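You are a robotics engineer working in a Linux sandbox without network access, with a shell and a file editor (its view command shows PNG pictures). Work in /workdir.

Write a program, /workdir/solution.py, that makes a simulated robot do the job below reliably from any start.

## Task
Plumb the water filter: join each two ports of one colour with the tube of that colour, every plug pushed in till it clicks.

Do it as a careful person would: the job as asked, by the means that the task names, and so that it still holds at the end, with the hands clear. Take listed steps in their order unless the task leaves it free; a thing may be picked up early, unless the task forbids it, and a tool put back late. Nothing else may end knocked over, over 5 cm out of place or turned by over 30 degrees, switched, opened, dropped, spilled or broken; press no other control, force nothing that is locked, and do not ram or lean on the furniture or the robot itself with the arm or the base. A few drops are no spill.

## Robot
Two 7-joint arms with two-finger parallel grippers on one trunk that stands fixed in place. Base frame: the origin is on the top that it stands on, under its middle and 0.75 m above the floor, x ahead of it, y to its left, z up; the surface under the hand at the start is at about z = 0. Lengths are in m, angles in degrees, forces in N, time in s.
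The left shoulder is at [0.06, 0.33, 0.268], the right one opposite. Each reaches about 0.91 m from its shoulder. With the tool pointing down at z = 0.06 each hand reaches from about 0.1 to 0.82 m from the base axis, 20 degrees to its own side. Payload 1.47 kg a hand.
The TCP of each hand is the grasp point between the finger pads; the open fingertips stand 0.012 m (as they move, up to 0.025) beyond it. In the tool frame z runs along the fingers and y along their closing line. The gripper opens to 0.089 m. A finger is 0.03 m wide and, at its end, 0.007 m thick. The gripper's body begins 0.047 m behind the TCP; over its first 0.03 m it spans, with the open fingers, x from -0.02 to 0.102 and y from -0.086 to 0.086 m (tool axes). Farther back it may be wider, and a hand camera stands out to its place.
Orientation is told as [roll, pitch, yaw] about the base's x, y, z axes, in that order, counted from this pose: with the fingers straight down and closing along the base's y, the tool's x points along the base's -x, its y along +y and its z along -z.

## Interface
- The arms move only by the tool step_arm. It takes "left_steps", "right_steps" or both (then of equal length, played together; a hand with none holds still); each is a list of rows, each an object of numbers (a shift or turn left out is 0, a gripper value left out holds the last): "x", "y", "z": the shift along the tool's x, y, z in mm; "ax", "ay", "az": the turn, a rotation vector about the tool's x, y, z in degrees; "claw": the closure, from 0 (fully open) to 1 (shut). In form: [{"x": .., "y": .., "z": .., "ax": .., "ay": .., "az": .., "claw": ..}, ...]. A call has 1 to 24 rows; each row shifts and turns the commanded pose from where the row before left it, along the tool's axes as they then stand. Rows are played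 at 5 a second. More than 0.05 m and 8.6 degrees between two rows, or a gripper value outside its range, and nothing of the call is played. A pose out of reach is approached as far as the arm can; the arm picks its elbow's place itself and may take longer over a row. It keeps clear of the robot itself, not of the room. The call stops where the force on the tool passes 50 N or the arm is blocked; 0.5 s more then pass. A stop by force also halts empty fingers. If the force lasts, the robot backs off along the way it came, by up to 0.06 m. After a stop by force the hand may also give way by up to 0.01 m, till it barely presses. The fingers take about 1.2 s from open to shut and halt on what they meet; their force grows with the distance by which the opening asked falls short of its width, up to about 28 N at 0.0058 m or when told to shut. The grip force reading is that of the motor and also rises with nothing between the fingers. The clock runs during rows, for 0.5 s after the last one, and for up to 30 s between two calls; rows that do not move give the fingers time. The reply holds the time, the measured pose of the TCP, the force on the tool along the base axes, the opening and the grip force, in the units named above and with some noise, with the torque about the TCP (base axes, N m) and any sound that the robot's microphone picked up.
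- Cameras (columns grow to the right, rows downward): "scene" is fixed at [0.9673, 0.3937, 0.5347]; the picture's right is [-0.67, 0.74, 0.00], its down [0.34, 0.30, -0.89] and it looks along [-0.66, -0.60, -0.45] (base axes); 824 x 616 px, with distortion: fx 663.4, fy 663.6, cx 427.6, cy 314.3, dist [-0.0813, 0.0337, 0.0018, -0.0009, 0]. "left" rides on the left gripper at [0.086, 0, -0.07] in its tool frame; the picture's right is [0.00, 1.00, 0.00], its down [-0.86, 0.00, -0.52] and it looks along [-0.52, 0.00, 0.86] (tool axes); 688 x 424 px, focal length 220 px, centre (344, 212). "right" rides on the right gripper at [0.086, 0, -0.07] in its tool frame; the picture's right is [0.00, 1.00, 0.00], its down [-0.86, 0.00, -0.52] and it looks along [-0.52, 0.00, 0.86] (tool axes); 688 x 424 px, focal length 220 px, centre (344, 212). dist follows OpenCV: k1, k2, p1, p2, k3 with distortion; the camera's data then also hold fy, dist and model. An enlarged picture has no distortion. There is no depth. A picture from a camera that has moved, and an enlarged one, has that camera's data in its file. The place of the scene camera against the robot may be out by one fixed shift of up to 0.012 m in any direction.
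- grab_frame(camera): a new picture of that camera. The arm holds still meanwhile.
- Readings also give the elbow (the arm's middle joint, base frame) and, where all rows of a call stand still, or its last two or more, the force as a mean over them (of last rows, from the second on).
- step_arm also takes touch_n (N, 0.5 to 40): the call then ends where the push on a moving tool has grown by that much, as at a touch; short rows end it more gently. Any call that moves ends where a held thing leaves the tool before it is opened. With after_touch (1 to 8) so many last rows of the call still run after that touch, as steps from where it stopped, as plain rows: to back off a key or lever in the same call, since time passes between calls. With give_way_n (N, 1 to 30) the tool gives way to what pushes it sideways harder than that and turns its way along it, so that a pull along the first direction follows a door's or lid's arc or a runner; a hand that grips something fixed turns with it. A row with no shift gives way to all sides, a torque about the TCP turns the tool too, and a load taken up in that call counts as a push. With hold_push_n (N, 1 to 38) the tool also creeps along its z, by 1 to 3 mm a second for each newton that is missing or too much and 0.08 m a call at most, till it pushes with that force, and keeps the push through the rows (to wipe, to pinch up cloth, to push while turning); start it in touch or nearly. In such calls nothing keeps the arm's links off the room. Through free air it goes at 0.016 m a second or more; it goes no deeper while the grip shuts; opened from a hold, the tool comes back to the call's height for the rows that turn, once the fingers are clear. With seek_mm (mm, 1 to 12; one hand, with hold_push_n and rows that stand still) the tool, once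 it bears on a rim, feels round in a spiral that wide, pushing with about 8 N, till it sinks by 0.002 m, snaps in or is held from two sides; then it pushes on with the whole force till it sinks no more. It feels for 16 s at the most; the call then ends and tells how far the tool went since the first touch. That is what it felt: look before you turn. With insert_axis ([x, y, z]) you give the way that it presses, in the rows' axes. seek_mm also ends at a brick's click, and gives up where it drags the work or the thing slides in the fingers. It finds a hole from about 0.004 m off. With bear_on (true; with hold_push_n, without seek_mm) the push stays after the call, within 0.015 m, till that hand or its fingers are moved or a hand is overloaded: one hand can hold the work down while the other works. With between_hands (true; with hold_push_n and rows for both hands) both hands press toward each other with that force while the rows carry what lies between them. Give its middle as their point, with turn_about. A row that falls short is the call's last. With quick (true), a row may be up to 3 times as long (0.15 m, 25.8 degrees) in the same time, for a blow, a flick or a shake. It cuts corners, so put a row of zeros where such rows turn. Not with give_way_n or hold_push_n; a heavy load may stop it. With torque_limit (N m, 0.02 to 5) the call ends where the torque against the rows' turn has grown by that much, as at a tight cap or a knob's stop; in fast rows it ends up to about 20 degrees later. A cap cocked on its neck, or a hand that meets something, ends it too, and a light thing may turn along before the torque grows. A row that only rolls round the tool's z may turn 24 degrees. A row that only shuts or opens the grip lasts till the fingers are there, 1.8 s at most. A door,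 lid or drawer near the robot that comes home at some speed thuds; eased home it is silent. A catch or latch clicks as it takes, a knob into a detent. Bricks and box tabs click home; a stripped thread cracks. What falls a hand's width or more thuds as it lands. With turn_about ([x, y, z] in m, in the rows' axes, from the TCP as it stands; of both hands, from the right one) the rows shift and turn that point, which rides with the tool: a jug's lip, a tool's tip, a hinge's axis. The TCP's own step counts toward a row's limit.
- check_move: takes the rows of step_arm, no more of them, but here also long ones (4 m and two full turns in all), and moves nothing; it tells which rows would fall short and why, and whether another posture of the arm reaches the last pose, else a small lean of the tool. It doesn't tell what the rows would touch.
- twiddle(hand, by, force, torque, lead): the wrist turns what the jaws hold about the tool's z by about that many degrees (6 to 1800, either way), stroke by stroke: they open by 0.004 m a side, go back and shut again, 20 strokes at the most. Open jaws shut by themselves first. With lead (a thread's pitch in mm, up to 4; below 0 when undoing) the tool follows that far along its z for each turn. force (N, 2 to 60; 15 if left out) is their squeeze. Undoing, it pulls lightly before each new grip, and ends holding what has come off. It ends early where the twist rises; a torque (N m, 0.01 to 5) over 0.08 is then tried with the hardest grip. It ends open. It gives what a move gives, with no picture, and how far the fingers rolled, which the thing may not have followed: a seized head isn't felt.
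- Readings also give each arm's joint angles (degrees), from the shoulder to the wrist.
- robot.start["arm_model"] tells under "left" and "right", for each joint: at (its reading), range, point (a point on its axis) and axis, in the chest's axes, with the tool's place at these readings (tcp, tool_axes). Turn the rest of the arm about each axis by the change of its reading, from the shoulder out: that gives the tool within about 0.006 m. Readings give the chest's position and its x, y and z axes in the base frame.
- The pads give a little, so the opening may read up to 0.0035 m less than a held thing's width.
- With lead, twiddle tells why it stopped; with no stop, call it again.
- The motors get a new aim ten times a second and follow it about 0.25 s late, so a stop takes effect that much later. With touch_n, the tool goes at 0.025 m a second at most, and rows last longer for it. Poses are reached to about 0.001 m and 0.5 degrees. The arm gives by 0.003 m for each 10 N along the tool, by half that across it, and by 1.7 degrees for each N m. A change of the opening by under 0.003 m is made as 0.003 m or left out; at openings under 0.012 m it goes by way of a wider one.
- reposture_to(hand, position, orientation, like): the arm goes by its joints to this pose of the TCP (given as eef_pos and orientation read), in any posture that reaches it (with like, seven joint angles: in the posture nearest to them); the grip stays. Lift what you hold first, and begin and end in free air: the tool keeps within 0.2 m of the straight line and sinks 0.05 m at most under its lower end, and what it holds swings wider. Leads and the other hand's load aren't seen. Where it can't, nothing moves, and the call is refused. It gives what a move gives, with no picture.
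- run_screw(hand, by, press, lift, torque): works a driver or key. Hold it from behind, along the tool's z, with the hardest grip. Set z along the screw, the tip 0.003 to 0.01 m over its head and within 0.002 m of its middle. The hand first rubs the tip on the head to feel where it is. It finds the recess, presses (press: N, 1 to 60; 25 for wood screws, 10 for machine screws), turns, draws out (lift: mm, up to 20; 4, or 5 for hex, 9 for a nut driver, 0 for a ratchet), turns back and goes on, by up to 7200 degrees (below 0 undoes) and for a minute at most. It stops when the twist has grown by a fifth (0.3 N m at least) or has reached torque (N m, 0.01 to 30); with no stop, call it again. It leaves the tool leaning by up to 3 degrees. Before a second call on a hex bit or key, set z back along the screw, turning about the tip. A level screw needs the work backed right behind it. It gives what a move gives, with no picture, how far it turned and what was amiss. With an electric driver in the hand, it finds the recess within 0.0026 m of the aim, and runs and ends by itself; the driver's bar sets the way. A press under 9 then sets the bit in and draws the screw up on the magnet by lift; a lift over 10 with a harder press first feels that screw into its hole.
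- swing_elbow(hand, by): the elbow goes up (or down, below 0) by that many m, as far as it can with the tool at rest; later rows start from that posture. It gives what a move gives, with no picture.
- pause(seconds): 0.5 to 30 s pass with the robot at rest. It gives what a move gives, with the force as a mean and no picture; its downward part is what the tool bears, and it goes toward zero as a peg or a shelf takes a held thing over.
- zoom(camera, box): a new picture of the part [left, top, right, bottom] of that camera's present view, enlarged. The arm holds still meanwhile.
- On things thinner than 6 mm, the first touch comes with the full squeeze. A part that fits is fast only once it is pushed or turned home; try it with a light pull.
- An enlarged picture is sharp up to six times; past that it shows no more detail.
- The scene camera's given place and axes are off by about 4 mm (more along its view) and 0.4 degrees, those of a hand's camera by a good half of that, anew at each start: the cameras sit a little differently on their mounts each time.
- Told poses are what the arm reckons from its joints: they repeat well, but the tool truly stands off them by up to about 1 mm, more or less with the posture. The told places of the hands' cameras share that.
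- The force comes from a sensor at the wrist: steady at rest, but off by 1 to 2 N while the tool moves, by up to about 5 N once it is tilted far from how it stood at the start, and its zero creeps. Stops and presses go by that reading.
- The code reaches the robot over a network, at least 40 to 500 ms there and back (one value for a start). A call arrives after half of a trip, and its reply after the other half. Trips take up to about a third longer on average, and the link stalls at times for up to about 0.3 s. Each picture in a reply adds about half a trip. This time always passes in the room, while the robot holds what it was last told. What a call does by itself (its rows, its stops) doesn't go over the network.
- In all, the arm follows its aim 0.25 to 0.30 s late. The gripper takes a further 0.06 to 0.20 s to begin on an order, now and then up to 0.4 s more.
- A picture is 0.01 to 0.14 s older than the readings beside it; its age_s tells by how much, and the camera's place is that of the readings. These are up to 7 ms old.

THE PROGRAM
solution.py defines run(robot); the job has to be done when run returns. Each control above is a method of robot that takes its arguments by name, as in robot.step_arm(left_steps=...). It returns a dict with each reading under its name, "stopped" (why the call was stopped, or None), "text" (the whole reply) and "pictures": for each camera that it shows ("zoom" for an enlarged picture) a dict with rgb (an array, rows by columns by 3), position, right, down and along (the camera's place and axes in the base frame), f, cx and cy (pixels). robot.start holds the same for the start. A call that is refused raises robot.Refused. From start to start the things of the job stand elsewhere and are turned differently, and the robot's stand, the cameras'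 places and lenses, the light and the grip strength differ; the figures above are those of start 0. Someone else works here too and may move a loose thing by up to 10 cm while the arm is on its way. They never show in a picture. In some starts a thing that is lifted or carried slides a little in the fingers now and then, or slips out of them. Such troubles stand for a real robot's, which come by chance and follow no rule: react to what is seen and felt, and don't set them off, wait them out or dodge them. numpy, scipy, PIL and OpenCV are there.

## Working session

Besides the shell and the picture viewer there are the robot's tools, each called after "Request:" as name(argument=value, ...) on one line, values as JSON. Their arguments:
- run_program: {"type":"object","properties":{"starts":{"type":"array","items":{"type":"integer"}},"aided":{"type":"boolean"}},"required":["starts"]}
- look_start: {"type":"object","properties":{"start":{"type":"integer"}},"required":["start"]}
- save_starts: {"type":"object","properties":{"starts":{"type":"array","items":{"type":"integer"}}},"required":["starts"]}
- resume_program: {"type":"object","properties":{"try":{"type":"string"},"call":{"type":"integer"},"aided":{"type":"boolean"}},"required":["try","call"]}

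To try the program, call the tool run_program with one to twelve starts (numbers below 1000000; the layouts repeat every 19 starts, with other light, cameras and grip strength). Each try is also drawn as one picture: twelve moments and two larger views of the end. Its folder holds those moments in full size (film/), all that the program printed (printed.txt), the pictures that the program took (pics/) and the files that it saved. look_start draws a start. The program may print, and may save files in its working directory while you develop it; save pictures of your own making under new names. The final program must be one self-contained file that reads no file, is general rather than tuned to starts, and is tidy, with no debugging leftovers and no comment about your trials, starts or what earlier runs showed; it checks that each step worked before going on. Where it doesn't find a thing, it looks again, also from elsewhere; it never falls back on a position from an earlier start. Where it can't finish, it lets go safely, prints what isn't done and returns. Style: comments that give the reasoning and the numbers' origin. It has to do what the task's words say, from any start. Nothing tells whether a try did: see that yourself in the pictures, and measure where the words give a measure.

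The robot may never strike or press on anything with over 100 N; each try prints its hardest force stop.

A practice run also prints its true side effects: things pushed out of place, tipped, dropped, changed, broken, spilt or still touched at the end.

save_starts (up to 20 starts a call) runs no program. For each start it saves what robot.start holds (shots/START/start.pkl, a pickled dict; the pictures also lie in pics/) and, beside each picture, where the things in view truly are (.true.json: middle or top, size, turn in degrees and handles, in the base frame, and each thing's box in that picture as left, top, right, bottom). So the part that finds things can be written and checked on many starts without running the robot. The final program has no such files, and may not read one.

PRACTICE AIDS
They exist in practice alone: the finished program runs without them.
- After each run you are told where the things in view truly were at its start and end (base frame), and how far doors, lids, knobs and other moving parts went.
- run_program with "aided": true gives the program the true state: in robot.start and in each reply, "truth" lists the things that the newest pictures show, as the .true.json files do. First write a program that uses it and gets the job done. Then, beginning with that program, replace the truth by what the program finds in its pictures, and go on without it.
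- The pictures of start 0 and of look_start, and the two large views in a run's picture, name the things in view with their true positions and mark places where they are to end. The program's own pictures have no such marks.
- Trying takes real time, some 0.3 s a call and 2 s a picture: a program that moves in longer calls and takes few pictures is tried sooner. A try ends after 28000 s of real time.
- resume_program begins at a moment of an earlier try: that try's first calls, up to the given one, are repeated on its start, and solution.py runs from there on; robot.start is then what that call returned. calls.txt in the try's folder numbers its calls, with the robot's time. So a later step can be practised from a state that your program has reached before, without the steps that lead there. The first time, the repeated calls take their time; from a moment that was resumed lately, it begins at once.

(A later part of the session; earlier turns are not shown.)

```bash
cd /workdir; cat dev/q4_job.py | head -420
```

```text
OPEN_GAP = 0.022
FINGERTIP = 0.0245
GRIP_BACK = 0.005
LEAN = 4.0
LOW_Z, HIGH_Z = 0.105, 0.34
PLUG_GAP, TUBE_GAP = (0.011, 0.0162), (0.0038, 0.0075)
HIGH_REACH, LOW_REACH = 0.6, 0.69
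WIDE_BOX, CLOSE_BOX, HELD_BOX = (120, 5, 568, 281), (229, 130, 459, 272), (263, 222, 425, 322)
HAND = np.array([(x, side * y, z) for side in (-1, 1) for x, y, z in (
    (-0.015, 0.02, 0.025), (0.015, 0.02, 0.025), (-0.02, 0.035, -0.02), (0.02, 0.035, -0.02), (-0.02, 0.065, -0.047),
    (0.102, 0.065, -0.047), (-0.04, 0.065, -0.1), (0.04, 0.065, -0.1), (-0.04, 0.03, -0.083), (0.12, 0.03, -0.08))])


class Retry(Exception):
    """A step did not work; the job goes on with a new survey."""


def log(*a):
    print(*[np.round(x, 1) if isinstance(x, (np.ndarray, float, np.floating)) else x for x in a], flush=True)


class Job:
    def __init__(self, robot):
        self.robot, self.rig = robot, Rig(robot)
        self.arms, self.state = self.rig.arms, self.rig.state
        self.filter = self.colours = self.bench = self.seam = self.held = self.held_gap = None
        self.tubes, self.plans, self.order = [], [], []
        self.joined, self.failures, self.rests, self.tugs = set(), [], [], 0

    def other(self, arm):
        return self.arms[arm is self.arms[0]]

    def lookout(self, arm, along=0.46):
        return self.filter.place(0.12, arm.side * along, 0.29), self.filter.angle, -10.0

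    # Seeing

    def look_down(self, along):
        self.rig.move({arm: [self.lookout(arm, along)] for arm in self.arms})
        return [arm.look(WIDE_BOX) for arm in self.arms]

    def prepare(self):
        scene = View(self.robot.start["pictures"]["scene"])
        self.filter = match_filter([scene])
        views = self.look_down(0.25)
        for arm, view in zip(self.arms, views):
            arm.balance = view.balance
        self.colours = read_colours(views + [scene], self.filter)
        self.filter = match_filter(views, self.colours)
        log("".join(COLOURS[c][0] for c in self.colours))
        for arm in self.arms:
            self.calibrate(arm)
        self.measure_bench()

    def calibrate(self, arm):
        unit = self.filter
        middle = np.clip(arm.side * 0.12, *(arm.shoulder[1] - unit.middle[1] + np.array([-0.25, 0.25])))
        sights = []
        for out, along, z, turn, lean in ((0.2, 0, 0.2, 0, 22), (0.13, -0.08, 0.1, -35, 15), (0.13, 0.08, 0.1, 35, 15),
                                          (0.06, 0, 0.095, 0, 10)):
            pose = unit.place(out, middle + along, z), unit.angle + turn, lean
            self.rig.move({arm: [pose], self.other(arm): [self.lookout(self.other(arm))]})
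            view = arm.look()
            seen = see_ports(view, unit, self.colours)
            if seen:
                sights.append((view, seen))

        def residuals(p):
            errors = [p[4:7] / 0.01, p[7:] / 0.017, [(p[3] - PORT_Z) / 0.003]]
            for view, seen in sights:
                view.correct(p[4:])
                errors.append(disc_errors(view, Filter(*p[:4]), seen))
            return np.concatenate(errors)

        fit = least_squares(residuals, [*unit.middle[:2], unit.angle, PORT_Z, *np.zeros(6)], loss="soft_l1",
                            f_scale=0.5, x_scale=[0.001, 0.001, 0.1] + [0.001] * 7)
        self.filter, arm.fix = Filter(*fit.x[:4]), fit.x[4:]
        print(arm.name, "fix", np.round(arm.fix, 5).tolist(), "bal", np.round(arm.balance.astype(float), 3).tolist())  #dev
        log("cal", [len(s) for _, s in sights], "rms um", fit.fun[7:].std() * 1000, self.filter.middle * 1000, self.filter.angle)
        arm.move(arm.shifted(UP * 0.1))

    def locate_filter(self, views):
        for search in (False, True):
            unit = match_filter(views, self.colours) if search else self.filter
            if unit is None:
                break
            sights = [(view, seen) for view in views if (seen := see_ports(view, unit, self.colours))]
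            if sum(len(seen) for _, seen in sights) < 2:
                continue

            def residuals(p):
                return np.concatenate([disc_errors(view, Filter(*p), seen) for view, seen in sights]
                                      + [[(p[3] - PORT_Z) / 0.003, (p[2] - unit.angle) / 3]])

            fit = least_squares(residuals, [*unit.middle[:2], unit.angle, PORT_Z], loss="soft_l1", f_scale=0.5,
                                x_scale=[0.001, 0.001, 0.1, 0.001])
            log("   filter", fit.x[[0, 1, 3]] * 1000, round(fit.x[2], 2), [len(s) for _, s in sights], "rms um", int(fit.fun[:-2].std() * 1000), "searched" * search)
            if abs(fit.x[3] - PORT_Z) < 0.004:
                self.filter = Filter(*fit.x)
                return True
        log("   filter not seen")
        return False

    def table_plan(self, views, height, low, high):
        """A plan of what lies on the table. The filter is blanked, and so is the plug of a half-joined tube that
        sits in it. Joined tubes hang in the air and are drawn from their own height."""
        plan = Plan(views, height, low, high, raised=[tube.colour for tube in self.tubes if not tube.open])
        out, along = self.filter.local(plan.points)
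        plan.layers[:, (out < 0.003) & (np.abs(along) < 0.37)] = 0
        for view in views:
            share = (view.origin[2] - PORT_Z) / (view.origin[2] - height)
            out, along = self.filter.local(view.origin + (plan.points - view.origin) * share)
            for port in self.joined:
                if self.tubes[self.colours[port]].open:
                    plan.layers[self.colours[port], (out < BODY + 0.004) & (np.abs(along - port_along(port)) < 0.011)] = 0
        return plan

    def measure_bench(self):
        """How far tubes may be laid along the filter, each way: as far as the wooden top goes (red exceeds blue by
        0.2 or more of their sum there, by 0.16 at most on the wall), and on to the next table if that is level."""
        steps, ends = np.arange(0.36, 0.76, 0.005), []
        for arm, view in zip(self.arms, self.look_down(0.46)):
            points = np.array([[self.filter.place(out, arm.side * step, 0.0) for out in np.arange(0, 0.25, 0.01)] for step in steps])
            red, _, blue = (view.sample(points) * view.balance).transpose(2, 0, 1)
            wood = np.quantile((red - blue) / (red + blue + 1), 0.8, axis=1) > 0.17
            ends.append(arm.side * steps[np.append(wood[:-1], False).argmin()])
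        self.bench = np.array([self.filter.place(0.1, end, 0.0) for end in sorted(ends)])
        self.seam, arm = self.bench[0].copy(), self.arms[1]
        spot = self.seam - self.filter.along * 0.1
        arm.grip(OPEN_GAP)
        arm.move((spot + UP * 0.2, self.filter.angle, 0.0), (spot + UP * 0.06, self.filter.angle, 0.0))
        if arm.feel(-UP * 0.045, 0.003, 3.0) and abs(arm.position[2] - FINGERTIP) < 0.005:
            self.bench[0] -= self.filter.along * 0.27
        log("bench", np.array(ends) * 1000, "next table z", arm.position[2] * 1000)
        self.withdraw()

    def survey(self):
        views = self.look_down(0.16)
        self.locate_filter(views)
        views += self.look_down(0.46)
        for port in sorted(self.joined):
            body = self.filter.port(port) + np.array([[0.018], [0.023], [0.028]]) * self.filter.out + UP * 0.004
            seated = max(view.sample(body[None], view.labels[self.colours[port]]).mean() for view in views)
            if seated < 0.6: log("!! seated", port, seated * 100)  #dev
        self.tubes = [Tube(colour, [port for port in range(PORTS) if self.colours[port] == colour], self.joined)
                      for colour in range(WHITE)]
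        self.plans, found = [], []
        sides = np.array([view.origin[1] for view in views])
        for index, view in enumerate(views):
            plan = self.table_plan([view], REST_Z, view.origin - [0.3, 0.27, 0], view.origin + [0.17, 0.27, 0])
            self.plans.append(plan)
            own = (np.abs(plan.points[..., 1:2] - sides).argmin(-1) == index) & (self.filter.local(plan.points)[0] < 0.34)
            masks = plan.solid()
            for upper, lower in crossings(masks, own):
                if self.tubes[upper].open:
                    self.tubes[lower].under.add(self.tubes[upper])
            for tube, mask in zip(self.tubes, masks):
                tube.cells = np.r_[tube.cells, self.filter.flat(plan.points[::2, ::2][(own & (mask > 0))[::2, ::2]])]
                for plug in find_plugs(plan, tube.colour) if tube.open else []:
                    plug.clutter = clutter(plan, plug)
                    found.append((plug.score - 0.5 * abs(plug.middle[1] - view.origin[1]), plug))
        for _, plug in sorted(found, key=lambda entry: -entry[0]):
            tube = self.tubes[plug.colour]
            if plug.score > 0.65 and len(tube.plugs) < len(tube.open) and len(tube.cells) and all(
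                    np.linalg.norm(plug.middle - other.middle) > 0.011 for other in tube.plugs):
                tube.plugs.append(plug)
        arcs = self.obstacles(tube for tube in self.tubes if not tube.open)
        for tube in self.tubes:
            for plug, mate in zip(tube.plugs, tube.plugs[::-1]):
                plug.roofed = crowding(arcs, footprint(self.filter.flat(plug.middle), plug.angle - self.filter.angle))
                rest = self.filter.place(*tube.cells.mean(0), 0.0) if mate is plug else mate.middle + 0.08 * mate.back
                plug.side = np.copysign(1, np.cross(plug.back + mate.back, plug.middle + 0.08 * plug.back - rest)[2])
        log(f"t={self.state['clock']:.0f} call {getattr(self.robot, 'calls', 0)} survey")
        for tube in self.tubes:  #dev
            if tube.open: log("     ", COLOURS[tube.colour], len(tube.cells), "under", "".join(COLOURS[t.colour][0] for t in tube.under), "|", " | ".join(self.tell(p) + f" c{p.clutter:.2f} r{p.roofed:.1f} {p.side:+.0f}" for p in tube.plugs))  #dev

    def tell(self, p):  #dev
        d, s = self.filter.local(p.middle)  #dev
        return f"{COLOURS[p.colour][0]} d{d*1000:.0f} s{s*1000:.0f} a{wrap(p.angle - self.filter.angle):.0f} q{p.score:.2f}"  #dev

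    # Deciding

    def obstacles(self, tubes):
        return cKDTree(np.concatenate([NOWHERE] + [tube.cells for tube in tubes]))

    def others(self, tube):
        return self.obstacles(other for other in self.tubes if other is not tube)

    def covers(self, arm, point, reach):
        """Whether the point is within that level distance of the shoulder and clear of the other, waiting hand."""
        return np.linalg.norm((point - arm.shoulder)[:2]) < reach and arm.side * self.filter.local(point)[1] > -0.22

    def serves(self, arm, port):
        return arm.side * port_along(port) > -0.18 and self.covers(arm, self.filter.port(port) + self.filter.out * 0.05, 0.62)

    def direct(self, point, port):
        """Whether one arm can take a plug from this point to the port."""
        return any(self.serves(arm, port) and self.covers(arm, point, LOW_REACH) for arm in self.arms)

    def difficulty(self, plug):
        """From 0 for a plug that lies free; from 1 on it isn't tried."""
        failed = sum(other.colour == plug.colour and np.linalg.norm((other.middle - plug.middle)[:2]) < 0.012
                     for other in self.failures)
        return 5 * plug.clutter + 0.4 * plug.roofed + max(0.85 - plug.score, 0) + 0.6 * failed

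    def next_tube(self):
        """(tube, port): the port is None where the tube has to be moved aside."""
        handicap = {port: 0.4 for port in range(PORTS)}
        for tube in self.tubes:
            for plug in tube.plugs:
                port = tube.port_for(plug)
                handicap[port] = 0.3 * min(self.difficulty(plug), 1) + 0.2 * (not self.direct(plug.middle, port))
        self.order = [(tube, tube.open[0], port_along(np.array(tube.ports))) for tube in self.tubes if len(tube.open) == 1]
        self.order += best_order(self.tubes, handicap)
        log("   order", " ".join(f"{COLOURS[t.colour][0]}{p}" for t, p, _ in self.order))
        if not self.order:
            raise Retry("a tube is not seen")
        first, port, zone = self.order[0]
        loose = [tube for tube, _, _ in self.order if len(tube.open) == 2]
        blockers = [tube for tube in loose if tube.blocks(first, zone)]
        if len(first.open) == 1 or not blockers:
            return first, port
        tube = blockers[-1]
        for _ in loose:
            tube = next((upper for upper in loose if upper in tube.under and tube not in upper.under), tube)
        return tube, None

    def resting_place(self, arm, tube, side):
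        """(cost, (out, along)) of the best place for this arm to lay a loose tube down by the plug on that side."""
        rank = [step[0] for step in self.order].index(tube)
        port, obstacles = self.order[rank][1], self.others(tube)
        overlap = {other: 0.15 for other in self.tubes if not other.open}
        overlap.update({step[0]: 0.6 if index < rank else 0.3 for index, step in enumerate(self.order) if index != rank})
        (first, last), seam = self.filter.local(self.bench)[1], self.filter.local(self.seam)[1]
        options = [(np.inf, (0.1, 0.0))]
        for along in np.arange(first + 0.11, last - 0.12, 0.01):
            beside = along - side * TRAIL
            low, high = min(along, beside) - 0.025, max(along, beside) + 0.025
            shared = 0.05 * abs(along - port_along(port)) + 0.2 * (min(abs(along - seam), abs(beside - seam)) < 0.025)
            shared += sum(0.25 if index else 2.0 for index, (_, _, zone) in enumerate(self.order[:rank])
                          if low < zone[1] and high > zone[0])
            shared += 0.3 * sum(colour == tube.colour and abs(rest - along) < 0.03 for colour, rest in self.rests)
            for out in (0.06, 0.085, 0.11, 0.135, 0.16):
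                point = self.filter.place(out, along, 0.0)
                if self.covers(arm, point, HIGH_REACH + 0.03):
                    cost = shared + 0.3 * abs(out - 0.085) + (0.2 if rank else 2.0) * (not self.direct(point, port))
                    cost += crowding(obstacles, footprint((out, along))) + 0.3 * crowding(obstacles, footprint((out, beside)))
                    cost += sum(price for other, price in overlap.items() if other.lies_in(low, high, out - 0.03, out + 0.2))
                    options.append((cost, (out, along)))
        return min(options)

    def hand_is_clear(self, position, angle, lean):
        points = position + HAND @ tool_axes(angle, lean).T
        out, along = self.filter.local(points)
        low = ((out < 0.004) & (points[:, 2] < 0.086)) | ((out < -0.026) & (points[:, 2] < 0.24))
        return not (low & (np.abs(along) < 0.39)).any()

    def grasp_pose(self, plug, angle, lean):
        axes = tool_axes(angle, lean)
        return plug.middle + plug.back * GRIP_BACK - axes[:, 2] * (FINGERTIP - 0.006), angle, lean

    def close_looks(self, plug, angle):
        above = plug.middle * [1, 1, 0] + heading(angle) * 0.012 + UP * 0.1
        return [(above + heading(angle + 90) * side, angle, 8.0) for side in (-0.022, 0.022)]

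    def approach(self, arm, plug, turn):
        """The hand's angle for taking the plug, `turn` degrees from the plug's own; None if it can't."""
        bearing = arm.bearing(plug.middle)
        angle = bearing + wrap(plug.angle + turn - bearing)
        poses = self.close_looks(plug, angle) + [self.grasp_pose(plug, angle, LEAN)]
        if abs(angle - bearing) < 160 and all(self.hand_is_clear(*pose) for pose in poses) and arm.reaches(*poses):
            return angle
        return None

    # Handling

    def close_views(self, arm, plug, angle):
        views = []
        arm.grip(OPEN_GAP)
        for pose in self.close_looks(plug, angle):
            arm.move(pose)
            views.append(arm.look(CLOSE_BOX))
        return views

    def inspect(self, arm, plug, angle):
        views, best = self.close_views(arm, plug, angle), None
        for height in np.arange(REST_Z, 0.04, 0.006):
            plan = self.table_plan(views, height, plug.middle - 0.07, plug.middle + 0.07)
            for other in find_plugs(plan, plug.colour):
                other.score -= 4 * np.linalg.norm((other.tip - plug.tip)[:2]) + abs(wrap(other.angle - plug.angle)) / 300
                if best is None or other.score > best.score:
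                    best = other
        if best is None or best.score < 0.5 or np.linalg.norm((best.middle - plug.middle)[:2]) > 0.03:
            raise Retry("the plug is no longer where it was seen")

        def prior(p):
            lowest = min(p.tip[2] - STEM_R, p.middle[2] - BODY / 2 * abs(p.back[2]) - BODY_R + 0.001)
            return [p.pitch / 15, min(lowest, 0) / 0.0003]

        fitted = fit_plug(views, best, prior)
        fitted.score = best.score  #dev
        log("   close", self.tell(fitted), "z", fitted.middle[2] * 1000, "pitch", fitted.pitch, "seen", fitted.seen * 100,
            "clutter", 100 * clutter(self.table_plan(views, REST_Z, plug.middle - 0.07, plug.middle + 0.07), fitted))
        return fitted

    def reach_down(self, arm, pose):
        """Lowers the open fingers to the pose, by feel from above the joined plugs; gives how far short they stopped."""
        above = max(0.08 - pose[0][2], 0.02)
        arm.move((pose[0] + UP * above, *pose[1:]))
        touched = arm.feel(-UP * (above + 0.0015), 0.004, 3.0)
        log("   down", touched, (arm.position - pose[0]) * 1000, "z", arm.position[2] * 1000, arm.force)
        return arm.position[2] - pose[0][2]

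    def lift(self, arm, z):
        """Backs a little away from the filter first: a lying stem can be under its front edge."""
        away = self.filter.out * np.clip(0.06 - self.filter.local(arm.aim)[0], 0, 0.02)
        arm.move(arm.shifted(away + UP * 0.002), ((arm.aim + away) * [1, 1, 0] + UP * z, arm.angle, arm.lean), step=0.02)

    def check_hold(self, arm):
        if not self.held_gap[0] < arm.read("finger_gap") < self.held_gap[1]:
            log("   gap", arm.read("finger_gap") * 1000)
            raise Retry("the fingers do not hold what they should")

    def pick(self, arm, plug, angle):
        seen = self.inspect(arm, plug, angle)
        angle += wrap(seen.angle - plug.angle)
        for tilt in np.linspace(np.clip(-seen.pitch, -20, 15), 0, 5):
            pose = self.grasp_pose(seen, angle, LEAN + tilt)
            if self.hand_is_clear(*pose):
                break
        if self.reach_down(arm, pose) > 0.0045:
            raise Retry("a finger came down on something")
        arm.grip(0.0)
        middle, back = arm.axes.T @ (seen.middle - arm.position), arm.axes.T @ seen.back
        self.held_gap = PLUG_GAP
        self.held = seen.colour, middle * [1, 0, 1], back * [1, 0, 1] / np.linalg.norm(back[[0, 2]])
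        log("   gap", arm.read("finger_gap") * 1000, "held", middle * 1000, arm.force)
        self.check_hold(arm)
        self.lift(arm, LOW_Z)
        self.check_hold(arm)

    def carry(self, arm, spot):
        """Takes a loose tube, hanging from one plug, over the others; ends low over the spot."""
        def high(point):
            offset = (point - arm.shoulder) * [1, 1, 0]
            return arm.shoulder * [1, 1, 0] + offset * min(HIGH_REACH / np.linalg.norm(offset), 1) + UP * HIGH_Z

        unit = self.filter
        over = unit.place(*spot, 0.0) - unit.out * 0.04
        arm.glide(high(unit.place(max(unit.local(arm.aim)[0], 0.06), unit.local(arm.aim)[1], 0.0)), arm.angle, LEAN)
        log("   high", arm.force, arm.read("finger_gap") * 1000)
        self.check_hold(arm)
        arm.glide(high(over), unit.angle, LEAN)
        self.check_hold(arm)
        arm.glide(over + UP * 0.23, unit.angle, LEAN, step=0.015)
        arm.glide(unit.place(*spot, LOW_Z), unit.angle, LEAN, step=0.02)
        self.check_hold(arm)

    def lay_down(self, arm, spot, skew=0.0):
        point, angle = self.filter.place(*spot, 0.0), self.filter.angle + skew
        arm.move((point + UP * LOW_Z, angle, LEAN), (point + UP * 0.075, angle, LEAN), step=0.02)
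        arm.feel(-UP * 0.05, 0.004, 3.0)
        log("   laid z", arm.position[2] * 1000)
        arm.grip(OPEN_GAP)

    def held_plug(self, arm):
        colour, middle, back = self.held
        back = arm.axes @ back
        return Plug(colour, arm.position + arm.axes @ middle, angle_of(back), np.degrees(np.arcsin(back[2])))

    def measure_held(self, arm, on_face=False):
        view, plug = arm.look(HELD_BOX), self.held_plug(arm)
        shift, match = find_tip(view, plug)
        if match < 0.6 or np.linalg.norm(shift) > 0.004:
            log("   tip match", match * 100, shift * 1000)
            raise Retry("the plug has slid in the fingers")
        if on_face:
            shift = view.on_plane(view.project(plug.tip + shift), self.filter.middle, self.filter.out) - plug.tip
        self.held = plug.colour, self.held[1] + arm.axes.T @ shift, self.held[2]
        log("   in hand", self.held[1] * 1000, "tip moved", shift * 1000, "match", int(match * 100), "gap", arm.read("finger_gap") * 1000)

    def facing(self, port, distance):
        """The hand's pose that has the held plug square to the port, its tip `distance` from the face."""
        _, middle, back = self.held
        lean = float(np.clip(np.degrees(np.arctan2(-back[2], back[0])), 0, 30))
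        tip = tool_axes(self.filter.angle, lean) @ (middle - back * (BODY / 2 + STEM))
        return self.filter.port(port) + UP * 0.0004 + self.filter.out * distance - tip, self.filter.angle, lean

    def steady(self, arm, port):
        along = port_along(port)
        spot = self.filter.place(-0.02, np.clip(along - 0.25 * np.sign(along), -0.06, 0.03), 0.125)
        arm.move((spot + UP * 0.18 + self.filter.out * 0.04, self.filter.angle, 0.0), (spot, self.filter.angle, 0.0))
        rest = arm.force[2]
        if not arm.feel(-UP * 0.03, 0.003, 3.0):
            raise Retry("the filter's top was not felt")
        force = arm.force[2] - rest
        for _ in range(5):
            if force > 18:
                break
            force = arm.lean_on(-UP * min((22 - force) / 4000, 0.004))[2] - rest
        log("   steady z", arm.position[2] * 1000, "force", force)

    def push(self, arm, port):
        """Pushes the stem in step by step. Gives "home", "missed" (the tip stands on the face) or "stuck"."""
        out = self.filter.out
        arm.move(self.facing(port, 0.002))
        rest, force, clicked = arm.lean_on(0 * out), np.zeros(3), False
        trace = []  #dev
        for _ in range(25):
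            sideways = force - out * (force @ out)
            force = arm.lean_on(-out * 0.002 + np.clip(sideways / 4000, -0.001, 0.001)) - rest
            depth = -self.filter.local(self.held_plug(arm).tip)[0]
            clicked |= "snap" in self.state["text"] or "click" in self.state["text"]
            trace.append(f"{depth*1000:.1f}:{force @ out:.0f}" + "*" * clicked)  #dev
            if clicked and depth > 0.01:
                log("   push", " ".join(trace), "side", force)
                return "home"
            if force @ out > (11 if depth < 0.004 else 28) or depth > STEM + 0.005:
```

```bash
cd /workdir; sed -n 420,700p dev/q4_job.py; cat dev/q9_dev.py; cat dev/brief.sh; cat dev/build.sh
```

```text
            if force @ out > (11 if depth < 0.004 else 28) or depth > STEM + 0.005:
                break
        log("   push", " ".join(trace), "side", force, "FAILED")
        return "missed" if depth < 0.004 else "stuck"

    def relax(self, arm):
        """Takes the strain out of an arm that presses, so that it doesn't jump when it lets go."""
        if np.linalg.norm(arm.force) > 4:
            arm.lean_on(arm.position - arm.aim)

    def insert(self, arm, port):
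        position, angle, lean = self.facing(port, 0.012)
        arm.move((position * [1, 1, 0] + UP * LOW_Z, angle, lean), step=0.02)
        self.check_hold(arm)
        if abs(port_along(port)) > 0.18:
            self.steady(self.other(arm), port)
        if not self.locate_filter([arm.look()]):
            raise Retry("the ports are not seen")
        for _ in range(2):
            position, angle, lean = self.facing(port, 0.012)
            arm.move((position * [1, 1, 0] + UP * arm.aim[2], angle, lean), (position + UP * 0.005, angle, lean), step=0.02)
            self.locate_filter([arm.look()])
            self.measure_held(arm)
            outcome = self.push(arm, port)
            self.relax(arm)
            if outcome == "missed":
                self.measure_held(arm, on_face=True)
                arm.move(arm.shifted(self.filter.out * 0.004))
                outcome = self.push(arm, port)
                self.relax(arm)
            if outcome != "home" and arm.feel(self.filter.out * (0.008 + (STEM if outcome == "stuck" else 0)), 0.002, 12.0):
                log("   held against a pull", arm.force)
                self.relax(arm)
                outcome = "home"
            if outcome == "home":
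                self.joined.add(port)
                log("   HOME", port, arm.force, "offset", np.array([self.filter.out, self.filter.along, UP]) @ (self.held_plug(arm).tip - self.filter.port(port)) * 1000)
                arm.grip(OPEN_GAP)
                return
        raise Retry("the plug did not go home")

    def withdraw(self):
        """Both hands let go and rise. They open wide just over the arcs, so that no tube stays hooked on them."""
        for arm in sorted(self.arms, key=lambda arm: arm.read("finger_gap")):
            self.relax(arm)
            if arm.read("finger_gap") < OPEN_GAP - 0.004:
                arm.grip(OPEN_GAP)
            if arm.aim[2] < 0.2:
                clear = arm.aim * [1, 1, 0] + self.filter.out * max(0.075 - self.filter.local(arm.aim)[0], 0)
                arm.move(arm.shifted(UP * 0.05), (clear + UP * max(arm.aim[2] + 0.05, 0.12), arm.angle, arm.lean), step=0.025)
                arm.grip(FULL_GAP)
                arm.move((clear + UP * 0.24, arm.angle, arm.lean))
            elif arm.read("finger_gap") < FULL_GAP - 0.01:
                arm.grip(FULL_GAP)

    def move_tube(self, tube, port):
        """Takes the tube by a plug, to `port` if that can be done and else to a resting place.
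        False if no plug can be taken."""
        options = []
        for plug in tube.plugs:
            for arm in self.arms:
                if self.difficulty(plug) < 1 and self.covers(arm, plug.middle, LOW_REACH + 0.04):
                    cost = self.difficulty(plug) + 0.1 * np.linalg.norm(plug.middle - arm.shoulder)
                    if port == tube.port_for(plug) and self.serves(arm, port):
                        options.append((cost - 0.4, plug, arm, None))
                    elif len(tube.open) == 1:
                        options.append((cost + 1, plug, arm, landing(tube.mate(port), port, self.others(tube))[1]))
                    else:
                        extra, spot = self.resting_place(arm, tube, plug.side)
                        options.append((cost + extra, plug, arm, spot))
        for cost, plug, arm, spot in sorted(options, key=lambda option: option[0]):
            angle = self.approach(arm, plug, 0)
            if angle is not None:
                log(">>", self.tell(plug), arm.name, f"cost {cost:.2f}", "to", port if spot is None else np.array(spot) * 1000)
                self.failures.append(plug)
                self.pick(arm, plug, angle)
                self.failures.pop()
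                if spot is None:
                    self.join(arm, tube, port)
                else:
                    self.set_aside(arm, tube, spot)
                return True
        return False

    def set_aside(self, arm, tube, spot):
        self.rests.append((tube.colour, spot[1]))
        if len(tube.open) == 2:
            self.carry(arm, spot)
        self.lay_down(arm, spot)

    def join(self, arm, tube, port):
        """Plugs in the held plug. If that fails it is laid down, to be taken afresh."""
        mate, obstacles = tube.mate(port), self.others(tube)
        if len(tube.open) == 2:
            crowd, (out, along) = landing(port, mate, obstacles)
            way = np.sign(mate - port)
            spot = out, port_along(port) + (along - port_along(port) - way * TRAIL) / 0.88
            log("   landing", out * 1000, along * 1000, "crowd", crowd * 100)
            self.carry(arm, spot)
            spot = min(((0.065, along - way * gap) for gap in np.arange(0.05, 0.14, 0.01)), key=lambda spot: crowding(obstacles, footprint(spot)))
        else:
            spot = landing(mate, port, obstacles)[1]
        try:
            self.insert(arm, port)
        except Retry:
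            self.relax(arm)
            self.lift(arm, LOW_Z)
            holder = self.other(arm)
            if holder.aim[2] < 0.2:
                holder.move(holder.shifted(UP * 0.05), holder.shifted(UP * 0.18 + self.filter.out * 0.1), self.lookout(holder))
            self.lay_down(arm, spot)
            raise

    def take_stretch(self, tube, near):
        """Closes the fingers on the tube itself, near that point; gives the arm and the piece that it holds."""
        plan = min(self.plans, key=lambda plan: abs(plan.points[..., 1].mean() - near[1]))
        stretch = find_stretch(plan, tube.colour, near, [other.middle for other in self.failures])
        if stretch is None:
            raise Retry(f"the {COLOURS[tube.colour]} tube is not seen")
        self.failures.append(stretch)
        stretch.angle += 180 * (stretch.back @ (stretch.middle - near) < 0)
        arms = sorted(self.arms, key=lambda arm: np.linalg.norm(stretch.middle - arm.shoulder))
        ways = ((arm, self.approach(arm, stretch, turn)) for turn in (0, 180) for arm in arms
                if self.covers(arm, stretch.middle, LOW_REACH + 0.04))
        arm, angle = next((way for way in ways if way[1] is not None), (None, None))
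        if arm is None:
            raise Retry("that piece of the tube can't be reached")
        log(">> tug", self.tell(stretch), arm.name)
        views = self.close_views(arm, stretch, angle)
        plans = (self.table_plan(views, z, stretch.middle - 0.04, stretch.middle + 0.04) for z in np.arange(TUBE_R, 0.045, 0.004))
        seen = max(filter(None, (find_stretch(plan, tube.colour, stretch.middle) for plan in plans)),
                   key=lambda piece: piece.score, default=None)
        if seen is None:
            raise Retry("the tube is no longer where it was seen")
        log("   close", self.tell(seen), "z", seen.middle[2] * 1000)
        arm.grip(0.016)
        height = max(seen.middle[2] - 0.012, 0.0) + FINGERTIP + 0.001
        self.reach_down(arm, (seen.middle * [1, 1, 0] + UP * height, angle + wrap(2 * (seen.angle - angle)) / 2, 0.0))
        arm.grip(0.003)
        log("   gap", arm.read("finger_gap") * 1000)
        self.held_gap = TUBE_GAP
        self.check_hold(arm)
        return arm, seen

    def tug(self, tube):
        """Moves a tube by the tube itself when the fingers can't get at a plug."""
        unit = self.filter
        plug = min(tube.plugs, key=self.difficulty, default=None)
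        if plug:
            near = plug.middle
        elif len(tube.cells):
            loose_end = self.obstacles([tube]).query(tube.cells, 60)[0].mean(1) + (tube.cells[:, 0] < 0.04)
            near = unit.place(*tube.cells[loose_end.argmin()], 0.0)
        else:
            raise Retry(f"the {COLOURS[tube.colour]} tube is not seen")
        arm, piece = self.take_stretch(tube, near)
        if len(tube.open) == 2:
            out, along = self.resting_place(arm, tube, plug.side if plug else 1)[1]
            self.lift(arm, LOW_Z)
            log("   shift to", out * 1000, along * 1000)
            self.set_aside(arm, tube, (min(out + np.linalg.norm(piece.middle - near), 0.18), along))
            return
        start, grip, obstacles = unit.flat(near), unit.flat(piece.middle), self.others(tube)
        skew = angle_of(piece.middle - near) - unit.angle
        self.tugs += 1

        def cost(shift):
            out, along = start + shift
            taut = np.hypot(out, along - port_along(tube.mate(tube.open[0]))) > 0.19
            return (crowding(obstacles, footprint((out, along), skew)) + 0.5 * crowding(obstacles, np.linspace(grip, grip + shift, 6)[2:])
                    + 2 * taut + 20 * max(0.07 - out, 0) + 5 * abs(np.linalg.norm(shift) - 0.035 - 0.02 * (self.tugs % 3)))

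        shift = min((length * heading(turn)[:2] for length in (0.035, 0.055, 0.075) for turn in np.arange(0.0, 360, 15)), key=cost)
        log("   shift", shift * 1000, "cost", cost(shift) * 100)
        arm.move(arm.shifted(UP * 0.004))
        arm.feel(shift[0] * unit.out + shift[1] * unit.along, 0.005, 8.0)
        arm.feel(-UP * 0.004, 0.002, 3.0)
        arm.grip(OPEN_GAP)

    def plumb(self):
        self.prepare()
        for _ in range(32):
            try:
                self.survey()
                if len(self.joined) == PORTS:
                    break
                tube, port = self.next_tube()
                if not self.move_tube(tube, port):
                    self.tug(tube)
            except (Retry, Blocked) as trouble:
                log("!!", trouble)
            self.withdraw()
        log("joined", len(self.joined), sorted(self.joined), "t", self.state["clock"])


def run(robot):
    Job(robot).plumb()


class Counter:
    def __init__(self, robot):
        self.r, self.calls, self.start, self.Refused = robot, 0, robot.start, robot.Refused
    def __getattr__(self, name):
        f = getattr(self.r, name)
        def g(**k):
            self.calls += 1
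            return f(**k)
        return g
_run = run
def run(robot):
    import sys, io, traceback
    np.set_printoptions(precision=1, suppress=True, linewidth=200)
    real = sys.stdout
    with open("log.txt", "w") as f:
        sys.stdout = f
        try:
            _run(Counter(robot))
        except Exception:
            traceback.print_exc(file=f)
        finally:
            sys.stdout = real
    lines = open("log.txt").read().split("\n")
    print("\n".join([l[:90] for l in lines if l.startswith("!!")][:6] + [l[:150] for l in lines[-3:]]))
# brief view of a log
grep -E "^>>|^!!|HOME|order|STOP|short|FAILED|laid|^t=|held against|shift|bench|tip match|Error|File" $1/log.txt | sed -e 's/stopped in row/row/; s/; the commanded pose is now.*\[(/ [(/' | awk '/^t=/{t=$1" c"$3; next} /order/{sub(/ +order/,""); printf "\n%s [%s ]", t, $0; next} {gsub(/^ +/,""); printf " %s;", substr($0,1,110)}' | sed -e 's/HOME \([0-9]*\) \[[^]]*\]/HOME \1/g; s/laid z/z/g'; echo
cd /workdir/dev; cat q1_see.py q2_arm.py q3_plan.py q4_job.py $1 q9_dev.py > ../solution.py; python3 -m py_compile ../solution.py
```

Request:
run_program(starts=[9,14,13,2])

```text
start 9: the program ran to its end; ended at 1898 s after 1018 calls; force stops 0; side effects: none; picture: runs/016_start9/film.png
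truly, at the start (base frame, m): green tube middle [0.559, -0.425, 0.004]; green plug middle [0.45, -0.436, 0.007], turned 80.0 degrees; green plug middle [0.46, -0.377, 0.007], turned 80.0 degrees; red tube middle [0.5, -0.292, 0.004]; red plug middle [0.4, -0.338, 0.007], turned 99.0 degrees; red plug middle [0.391, -0.279, 0.007], turned 99.0 degrees; orange tube middle [0.502, -0.193, 0.004]; orange plug middle [0.393, -0.207, 0.007], turned 81.0 degrees; orange plug middle [0.402, -0.148, 0.007], turned 81.0 degrees; blue tube middle [0.516, -0.062, 0.004]; blue plug middle [0.413, -0.102, 0.007], turned 96.0 degrees; blue plug middle [0.407, -0.043, 0.007], turned 96.0 degrees; yellow tube middle [0.544, 0.037, 0.004]; yellow plug middle [0.436, 0.019, 0.007], turned 83.0 degrees; yellow plug middle [0.443, 0.079, 0.007], turned 83.0 degrees; purple tube middle [0.511, 0.194, 0.004]
truly, at the end (base frame, m): green tube middle [0.559, -0.425, 0.004]; green plug middle [0.45, -0.436, 0.007], turned 80.0 degrees; green plug middle [0.46, -0.377, 0.007], turned 80.0 degrees; red tube middle [0.5, -0.292, 0.004]; red plug middle [0.4, -0.338, 0.007], turned 99.0 degrees; red plug middle [0.391, -0.279, 0.007], turned 99.0 degrees; orange tube middle [0.502, -0.193, 0.004]; orange plug middle [0.393, -0.207, 0.007], turned 81.0 degrees; orange plug middle [0.402, -0.148, 0.007], turned 81.0 degrees; blue tube middle [0.516, -0.062, 0.004]; blue plug middle [0.413, -0.102, 0.007], turned 96.0 degrees; blue plug middle [0.407, -0.043, 0.007], turned 96.0 degrees; yellow tube middle [0.544, 0.037, 0.004]; yellow plug middle [0.436, 0.019, 0.007], turned 83.0 degrees; yellow plug middle [0.443, 0.079, 0.007], turned 83.0 degrees; purple tube middle [0.474, 0.172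, 0.004]
!! the filter's top was not felt
!! the filter's top was not felt
!! the filter's top was not felt
!! the filter's top was not felt
!! the filter's top was not felt
!! the filter's top was not felt
!! the filter's top was not felt
joined 0 [] t 1898.0

start 14: the program ran to its end; ended at 1914 s after 1018 calls; force stops 0; side effects: none; picture: runs/016_start14/film.png
truly, at the start (base frame, m): green tube middle [0.547, -0.215, 0.004]; green plug middle [0.446, -0.259, 0.007], turned 98.0 degrees; green plug middle [0.438, -0.199, 0.007], turned 98.0 degrees; red tube middle [0.532, -0.082, 0.004]; red plug middle [0.431, -0.128, 0.007], turned 99.0 degrees; red plug middle [0.422, -0.068, 0.007], turned 99.0 degrees; orange tube middle [0.484, 0.033, 0.004]; orange plug middle [0.376, 0.012, 0.007], turned 85.0 degrees; orange plug middle [0.381, 0.071, 0.007], turned 86.0 degrees; blue tube middle [0.523, 0.189, 0.005]; blue plug middle [0.417, 0.212, 0.007], turned -88.0 degrees; blue plug middle [0.417, 0.172, 0.007], turned -97.0 degrees; yellow tube middle [0.471, 0.321, 0.004]; yellow plug middle [0.396, 0.24, 0.007], turned 122.0 degrees; yellow plug middle [0.365, 0.292, 0.007], turned 122.0 degrees; purple tube middle [0.461, 0.476, 0.004]
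truly, at the end (base frame, m): green tube middle [0.547, -0.215, 0.004]; green plug middle [0.446, -0.259, 0.007], turned 98.0 degrees; green plug middle [0.438, -0.199, 0.007], turned 98.0 degrees; red tube middle [0.532, -0.082, 0.004]; red plug middle [0.431, -0.128, 0.007], turned 99.0 degrees; red plug middle [0.422, -0.068, 0.007], turned 99.0 degrees; orange tube middle [0.484, 0.033, 0.004]; orange plug middle [0.376, 0.012, 0.007], turned 85.0 degrees; orange plug middle [0.381, 0.071, 0.007], turned 86.0 degrees; blue tube middle [0.523, 0.189, 0.005]; blue plug middle [0.417, 0.212, 0.007], turned -88.0 degrees; blue plug middle [0.417, 0.172, 0.007], turned -97.0 degrees; yellow tube middle [0.508, -0.406, 0.004]; yellow plug middle [0.4, -0.431, 0.007], turned 88.0 degrees; yellow plug middle [0.406, -0.363, 0.007], turned 82.0 degrees; purple tube middle [0.479, 0.326, 0.004]
!! the filter's top was not felt
!! the filter's top was not felt
!! the filter's top was not felt
!! the filter's top was not felt
!! the filter's top was not felt
!! the filter's top was not felt
!! the filter's top was not felt
joined 0 [] t 1914.1

start 13: the program ran to its end; ended at 1643 s after 971 calls; force stops 0; side effects: none; picture: runs/016_start13/film.png
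truly, at the start (base frame, m): green tube middle [0.48, -0.246, 0.004]; green plug middle [0.378, -0.287, 0.007], turned 96.0 degrees; green plug middle [0.371, -0.228, 0.007], turned 96.0 degrees; red tube middle [0.488, -0.064, 0.004]; red plug middle [0.386, -0.106, 0.007], turned 96.0 degrees; red plug middle [0.379, -0.046, 0.007], turned 97.0 degrees; orange tube middle [0.501, 0.103, 0.007]; orange plug middle [0.437, 0.016, 0.007], turned 127.0 degrees; orange plug middle [0.404, 0.054, 0.007], turned 132.0 degrees; blue tube middle [0.494, 0.131, 0.005]; blue plug middle [0.388, 0.142, 0.007], turned 69.0 degrees; blue plug middle [0.397, 0.178, 0.007], turned 79.0 degrees; yellow tube middle [0.475, 0.321, 0.004]; yellow plug middle [0.374, 0.28, 0.007], turned 96.0 degrees; yellow plug middle [0.367, 0.34, 0.007], turned 97.0 degrees; purple tube middle [0.443, 0.424, 0.004]
truly, at the end (base frame, m): green tube middle [0.37, 0.032, 0.032]; green plug middle [0.279, -0.08, 0.042], turned 91.0 degrees; green plug middle [0.285, 0.15, 0.042], turned 86.0 degrees; red tube middle [0.381, 0.12, 0.027]; red plug middle [0.282, 0.035, 0.042], turned 90.0 degrees; red plug middle [0.286, 0.208, 0.042], turned 87.0 degrees; orange tube middle [0.397, -0.055, 0.019]; orange plug middle [0.311, -0.128, 0.008], turned 106.0 degrees; orange plug middle [0.28, -0.023, 0.042], turned 87.0 degrees; blue tube middle [0.466, 0.529, 0.004]; blue plug middle [0.357, 0.506, 0.007], turned 87.0 degrees; blue plug middle [0.364, 0.576, 0.007], turned 81.0 degrees; yellow tube middle [0.475, 0.321, 0.004]; yellow plug middle [0.374, 0.28, 0.007], turned 96.0 degrees; yellow plug middle [0.367, 0.34, 0.007], turned 97.0 degrees; purple tube middle [0.443, 0.424, 0.004]
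!! the plug has slid in the fingers
!! the plug has slid in the fingers
!! the filter's top was not felt
!! the filter's top was not felt
!! the filter's top was not felt
!! the filter's top was not felt
!! the filter's top was not felt
joined 5 [3, 4, 5, 7, 8] t 1643.2

start 2: the program ran to its end; ended at 1976 s after 1018 calls; force stops 0; side effects: none; picture: runs/016_start2/film.png
truly, at the start (base frame, m): green tube middle [0.586, -0.145, 0.004]; green plug middle [0.475, -0.154, 0.007], turned 79.0 degrees; green plug middle [0.489, -0.091, 0.007], turned 77.0 degrees; red tube middle [0.474, -0.078, 0.005]; red plug middle [0.371, -0.095, 0.007], turned 91.0 degrees; red plug middle [0.37, -0.035, 0.007], turned 91.0 degrees; orange tube middle [0.53, 0.119, 0.004]; orange plug middle [0.422, 0.103, 0.007], turned 83.0 degrees; orange plug middle [0.429, 0.163, 0.007], turned 83.0 degrees; blue tube middle [0.465, 0.156, 0.006]; blue plug middle [0.357, 0.124, 0.007], turned 86.0 degrees; blue plug middle [0.362, 0.17, 0.007], turned 90.0 degrees; yellow tube middle [0.468, 0.239, 0.004]; yellow plug middle [0.36, 0.222, 0.007], turned 83.0 degrees; yellow plug middle [0.367, 0.282, 0.007], turned 83.0 degrees; purple tube middle [0.54, 0.33, 0.004]
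truly, at the end (base frame, m): green tube middle [0.586, -0.145, 0.004]; green plug middle [0.475, -0.154, 0.007], turned 79.0 degrees; green plug middle [0.489, -0.091, 0.007], turned 77.0 degrees; red tube middle [0.474, -0.078, 0.005]; red plug middle [0.371, -0.095, 0.007], turned 91.0 degrees; red plug middle [0.37, -0.035, 0.007], turned 91.0 degrees; orange tube middle [0.53, 0.119, 0.004]; orange plug middle [0.422, 0.103, 0.007], turned 83.0 degrees; orange plug middle [0.429, 0.163, 0.007], turned 83.0 degrees; blue tube middle [0.465, 0.156, 0.006]; blue plug middle [0.357, 0.124, 0.007], turned 86.0 degrees; blue plug middle [0.362, 0.17, 0.007], turned 90.0 degrees; yellow tube middle [0.502, -0.336, 0.004]; yellow plug middle [0.394, -0.366, 0.007], turned 90.0 degrees; yellow plug middle [0.4, -0.294, 0.007], turned 83.0 degrees; purple tube middle [0.454, 0.35, 0.004]
!! the filter's top was not felt
!! the filter's top was not felt
!! the filter's top was not felt
!! the filter's top was not felt
!! the filter's top was not felt
!! the filter's top was not felt
!! the filter's top was not felt
joined 0 [] t 1976.1
```

```bash
cd /workdir; sed -n 1,50p runs/016_start9/log.txt; sed -n 30,60p runs/016_start9/calls.txt | cut -c1-260
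```

```text
oyygorbgrpbp
left fix [-0.00255, 0.00128, 0.00491, 0.00127, 0.00119, 0.00098] bal [0.963, 1.008, 1.06]
cal [12, 7, 5, 7] rms um 184.5 [299.2 -75.2  41.3] -3.6
right fix [0.00239, 6e-05, 0.00084, -0.00052, -0.00073, 0.0006] bal [0.981, 0.988, 1.054]
cal [12, 7, 6, 7] rms um 249.8 [299.7 -75.9  41.3] -3.7
bench [ 695. -520.] next table z 24.5
   filter [300.2 -75.1  41.5] -3.6 [9, 10] rms um 348 
t=53 call 36 survey
      red 699 under  | r d111 s-195 a14 q0.97 c0.00 r0.0 +1 | r d125 s-252 a14 q0.97 c0.00 r0.0 -1
      orange 886 under  | o d111 s-125 a-6 q0.99 c0.00 r0.0 -1 | o d115 s-64 a-6 q0.98 c0.00 r0.0 +1
      yellow 993 under  | y d140 s164 a-1 q0.99 c0.00 r0.0 +1 | y d138 s103 a-1 q0.98 c0.00 r0.0 -1
      green 672 under  | g d189 s-290 a-6 q0.98 c0.00 r0.0 +1 | g d182 s-350 a-6 q0.97 c0.00 r0.0 -1
      blue 820 under  | b d124 s-18 a9 q0.99 c0.00 r0.0 -1 | b d111 s42 a9 q0.97 c0.00 r0.0 +1
      purple 801 under  | p d108 s228 a19 q0.97 c0.00 r0.0 -1 | p d90 s285 a19 q0.98 c0.01 r0.0 +1
   order p9 b6 r8 g3 o0 y2
>> p d108 s228 a19 q0.97 left cost -0.34 to 9
   close p d107 s227 a17 q0.95 z 6.0 pitch 0.2 seen [96.3 77.1] clutter 0.0
   down True [0.4 0.6 1.7] z 26.2 [-0.4  0.2  0.8]
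   gap 15.1 held [-5.4  0.5 20.7] [0.  0.2 0.4]
   landing 60.0 288.0 crowd 0.0
   high [ 0.   0.2 -0.4] 14.8
   laid z 26.3
!! the filter's top was not felt
   filter [300.3 -75.2  41.2] -3.6 [9, 10] rms um 374 
t=112 call 67 survey
      red 688 under  | r d112 s-194 a14 q0.97 c0.00 r0.0 +1 | r d124 s-253 a14 q0.97 c0.00 r0.0 -1
      orange 882 under  | o d110 s-126 a-6 q0.99 c0.00 r0.0 -1 | o d114 s-65 a-6 q0.99 c0.00 r0.0 +1
      yellow 998 under  | y d141 s164 a-1 q0.99 c0.00 r0.0 +1 | y d138 s103 a-1 q0.98 c0.00 r0.0 -1
      green 662 under  | g d181 s-349 a-6 q0.98 c0.00 r0.0 -1 | g d189 s-291 a-6 q0.97 c0.01 r0.0 +1
      blue 825 under  | b d123 s-19 a9 q0.98 c0.00 r0.0 -1 | b d112 s42 a9 q0.97 c0.00 r0.0 +1
      purple 786 under  | p d58 s239 a-1 q0.99 c0.00 r0.0 -1 | p d58 s295 a-1 q0.98 c0.01 r0.0 +1
   order p9 b6 r8 g3 o0 y2
>> p d58 s239 a-1 q0.99 left cost -0.35 to 9
   close p d59 s240 a-1 q0.97 z 7.2 pitch 0.5 seen [96.8 91.5] clutter 0.0
   down True [-0.5 -0.6  0.3] z 26.0 [0.3 0.3 0.4]
   gap 14.8 held [-4.5 -0.6 19.1] [-0.   0.2  0.5]
   landing 60.0 288.0 crowd 0.0
   high [ 0.3  0.1 -0.5] 14.8
   laid z 26.2
!! the filter's top was not felt
   filter [300.1 -75.1  41.4] -3.6 [10, 10] rms um 376 
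t=169 call 98 survey
      red 698 under  | r d112 s-194 a14 q0.98 c0.00 r0.0 +1 | r d124 s-253 a14 q0.97 c0.00 r0.0 -1
      orange 898 under  | o d110 s-126 a-6 q0.98 c0.00 r0.0 -1 | o d114 s-66 a-6 q0.99 c0.00 r0.0 +1
      yellow 988 under  | y d139 s164 a-1 q0.99 c0.00 r0.0 +1 | y d137 s104 a-1 q0.99 c0.00 r0.0 -1
      green 659 under  | g d182 s-351 a-6 q0.98 c0.00 r0.0 -1 | g d188 s-291 a-6 q0.99 c0.00 r0.0 +1
      blue 822 under  | b d111 s42 a9 q0.98 c0.00 r0.0 +1 | b d123 s-17 a9 q0.98 c0.00 r0.0 -1
      purple 796 under  | p d59 s239 a-1 q0.99 c0.00 r0.0 -1 | p d61 s294 a-1 q0.97 c0.00 r0.0 +1
   order p11 b6 r8 g3 o0 y2
>> p d61 s294 a-1 q0.97 left cost -0.35 to 11
30 47.2 s step_arm
31 50.2 s step_arm
32 50.3 s zoom
33 50.6 s zoom
34 53.3 s step_arm
35 53.4 s zoom
36 53.7 s zoom
37 56.3 s check_move
38 58.1 s step_arm
39 60.5 s step_arm
40 60.6 s zoom
41 61.8 s step_arm
42 61.9 s zoom
43 63.6 s step_arm
44 67.5 s step_arm
45 68.9 s step_arm
46 70.7 s step_arm
47 74.4 s step_arm
48 76.4 s step_arm
49 79.8 s step_arm
50 83.1 s step_arm
51 84.1 s step_arm
52 87.6 s step_arm
53 90.2 s step_arm
54 91.5 s step_arm
55 95.5 s step_arm
56 97.1 s step_arm
57 100.3 s step_arm
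58 101.6 s step_arm
59 103.2 s step_arm
60 105.0 s step_arm
```

```bash
cd /workdir; grep -h "steady" runs/015_start*/log.txt | head -20; grep -n "def steady" -A22 dev/old_q4_job.py dev/old_q3_job.py | head -60
```

```text
   steady z 105.0 force 19.7
   steady z 104.8 force 20.5
   steady z 105.2 force 19.5
   steady z 105.4 force 20.2
   steady z 105.1 force 18.2
   steady z 104.9 force 21.2
   steady z 105.0 force 18.7
   steady z 104.9 force 18.0
   steady z 104.5 force 18.7
   steady z 105.3 force 20.6
   steady z 105.1 force 20.2
   steady z 105.1 force 18.6
   steady z 104.9 force 19.0
   steady z 105.1 force 20.1
   steady z 105.4 force 19.9
   steady z 104.4 force 18.8
   steady z 105.1 force 20.4
   steady z 104.3 force 18.5
   steady z 105.2 force 19.1
   steady z 104.8 force 19.9
dev/old_q4_job.py:370:    def steady(self, arm, port):
dev/old_q4_job.py-371-        along = port_along(port)
dev/old_q4_job.py-372-        spot = self.filter.place(-0.02, np.clip(along - 0.25 * np.sign(along), -0.06, 0.03), 0.125)
dev/old_q4_job.py-373-        arm.move((spot + UP * 0.18 + self.filter.out * 0.04, self.filter.angle, 0.0), (spot, self.filter.angle, 0.0))
dev/old_q4_job.py-374-        rest = arm.force[2]
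dev/old_q4_job.py-375-        if not arm.feel(-UP * 0.03, 0.003, 3.0):
dev/old_q4_job.py-376-            raise Retry("the filter's top was not felt")
dev/old_q4_job.py-377-        force = arm.force[2] - rest
dev/old_q4_job.py-378-        for _ in range(5):
dev/old_q4_job.py-379-            if force > 18:
dev/old_q4_job.py-380-                break
dev/old_q4_job.py-381-            force = arm.lean_on(-UP * min((22 - force) / 4000, 0.004))[2] - rest
dev/old_q4_job.py-382-        log("   steady z", arm.position[2] * 1000, "force", force)
dev/old_q4_job.py-383-
dev/old_q4_job.py-384-    def push(self, arm, port):
dev/old_q4_job.py-385-        """Pushes the stem in step by step. Gives "home", "missed" (the tip stands on the face) or "stuck"."""
dev/old_q4_job.py-386-        out = self.filter.out
dev/old_q4_job.py-387-        arm.move(self.facing(port, 0.002))
dev/old_q4_job.py-388-        rest, force, clicked = arm.lean_on(0 * out), np.zeros(3), False
dev/old_q4_job.py-389-        trace = []  #dev
dev/old_q4_job.py-390-        for _ in range(25):
dev/old_q4_job.py-391-            sideways = force - out * (force @ out)
dev/old_q4_job.py-392-            force = arm.lean_on(-out * 0.002 + np.clip(sideways / 4000, -0.001, 0.001)) - rest
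--
dev/old_q3_job.py:252:    def steady(self, arm, port):
dev/old_q3_job.py-253-        along = self.filter.local(self.filter.port(port))[1]
dev/old_q3_job.py-254-        spot = self.filter.place(-0.02, np.clip(along - 0.25 * np.sign(along), -0.06, 0.03), 0.125)
dev/old_q3_job.py-255-        arm.move((spot + UP * 0.18 + self.filter.out * 0.04, self.filter.angle, 0.0), (spot, self.filter.angle, 0.0))
dev/old_q3_job.py-256-        rest = arm.force[2]
dev/old_q3_job.py-257-        if not arm.feel(-UP * 0.03, 0.003, 3.0):
dev/old_q3_job.py-258-            raise Retry("the filter's top was not felt")
dev/old_q3_job.py-259-        force = arm.force[2] - rest
dev/old_q3_job.py-260-        for _ in range(5):
dev/old_q3_job.py-261-            if force > 18:
dev/old_q3_job.py-262-                break
dev/old_q3_job.py-263-            force = arm.lean_on(-UP * min((22 - force) / 4000, 0.004))[2] - rest
dev/old_q3_job.py-264-        log("   steady z", arm.position[2] * 1000, "force", force)
dev/old_q3_job.py-265-
dev/old_q3_job.py-266-    def push(self, arm, port):
dev/old_q3_job.py-267-        """Pushes the stem in step by step. True at the click; False if the tip stands on the face."""
dev/old_q3_job.py-268-        out = self.filter.out
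dev/old_q3_job.py-269-        arm.move(self.facing(port, 0.002))
dev/old_q3_job.py-270-        rest = arm.lean_on(0 * out)
dev/old_q3_job.py-271-        trace = []
dev/old_q3_job.py-272-        for _ in range(30):
dev/old_q3_job.py-273-            depth = -self.filter.local(self.held_plug(arm).tip)[0]
dev/old_q3_job.py-274-            force = arm.lean_on(-out * 0.002) - rest
```

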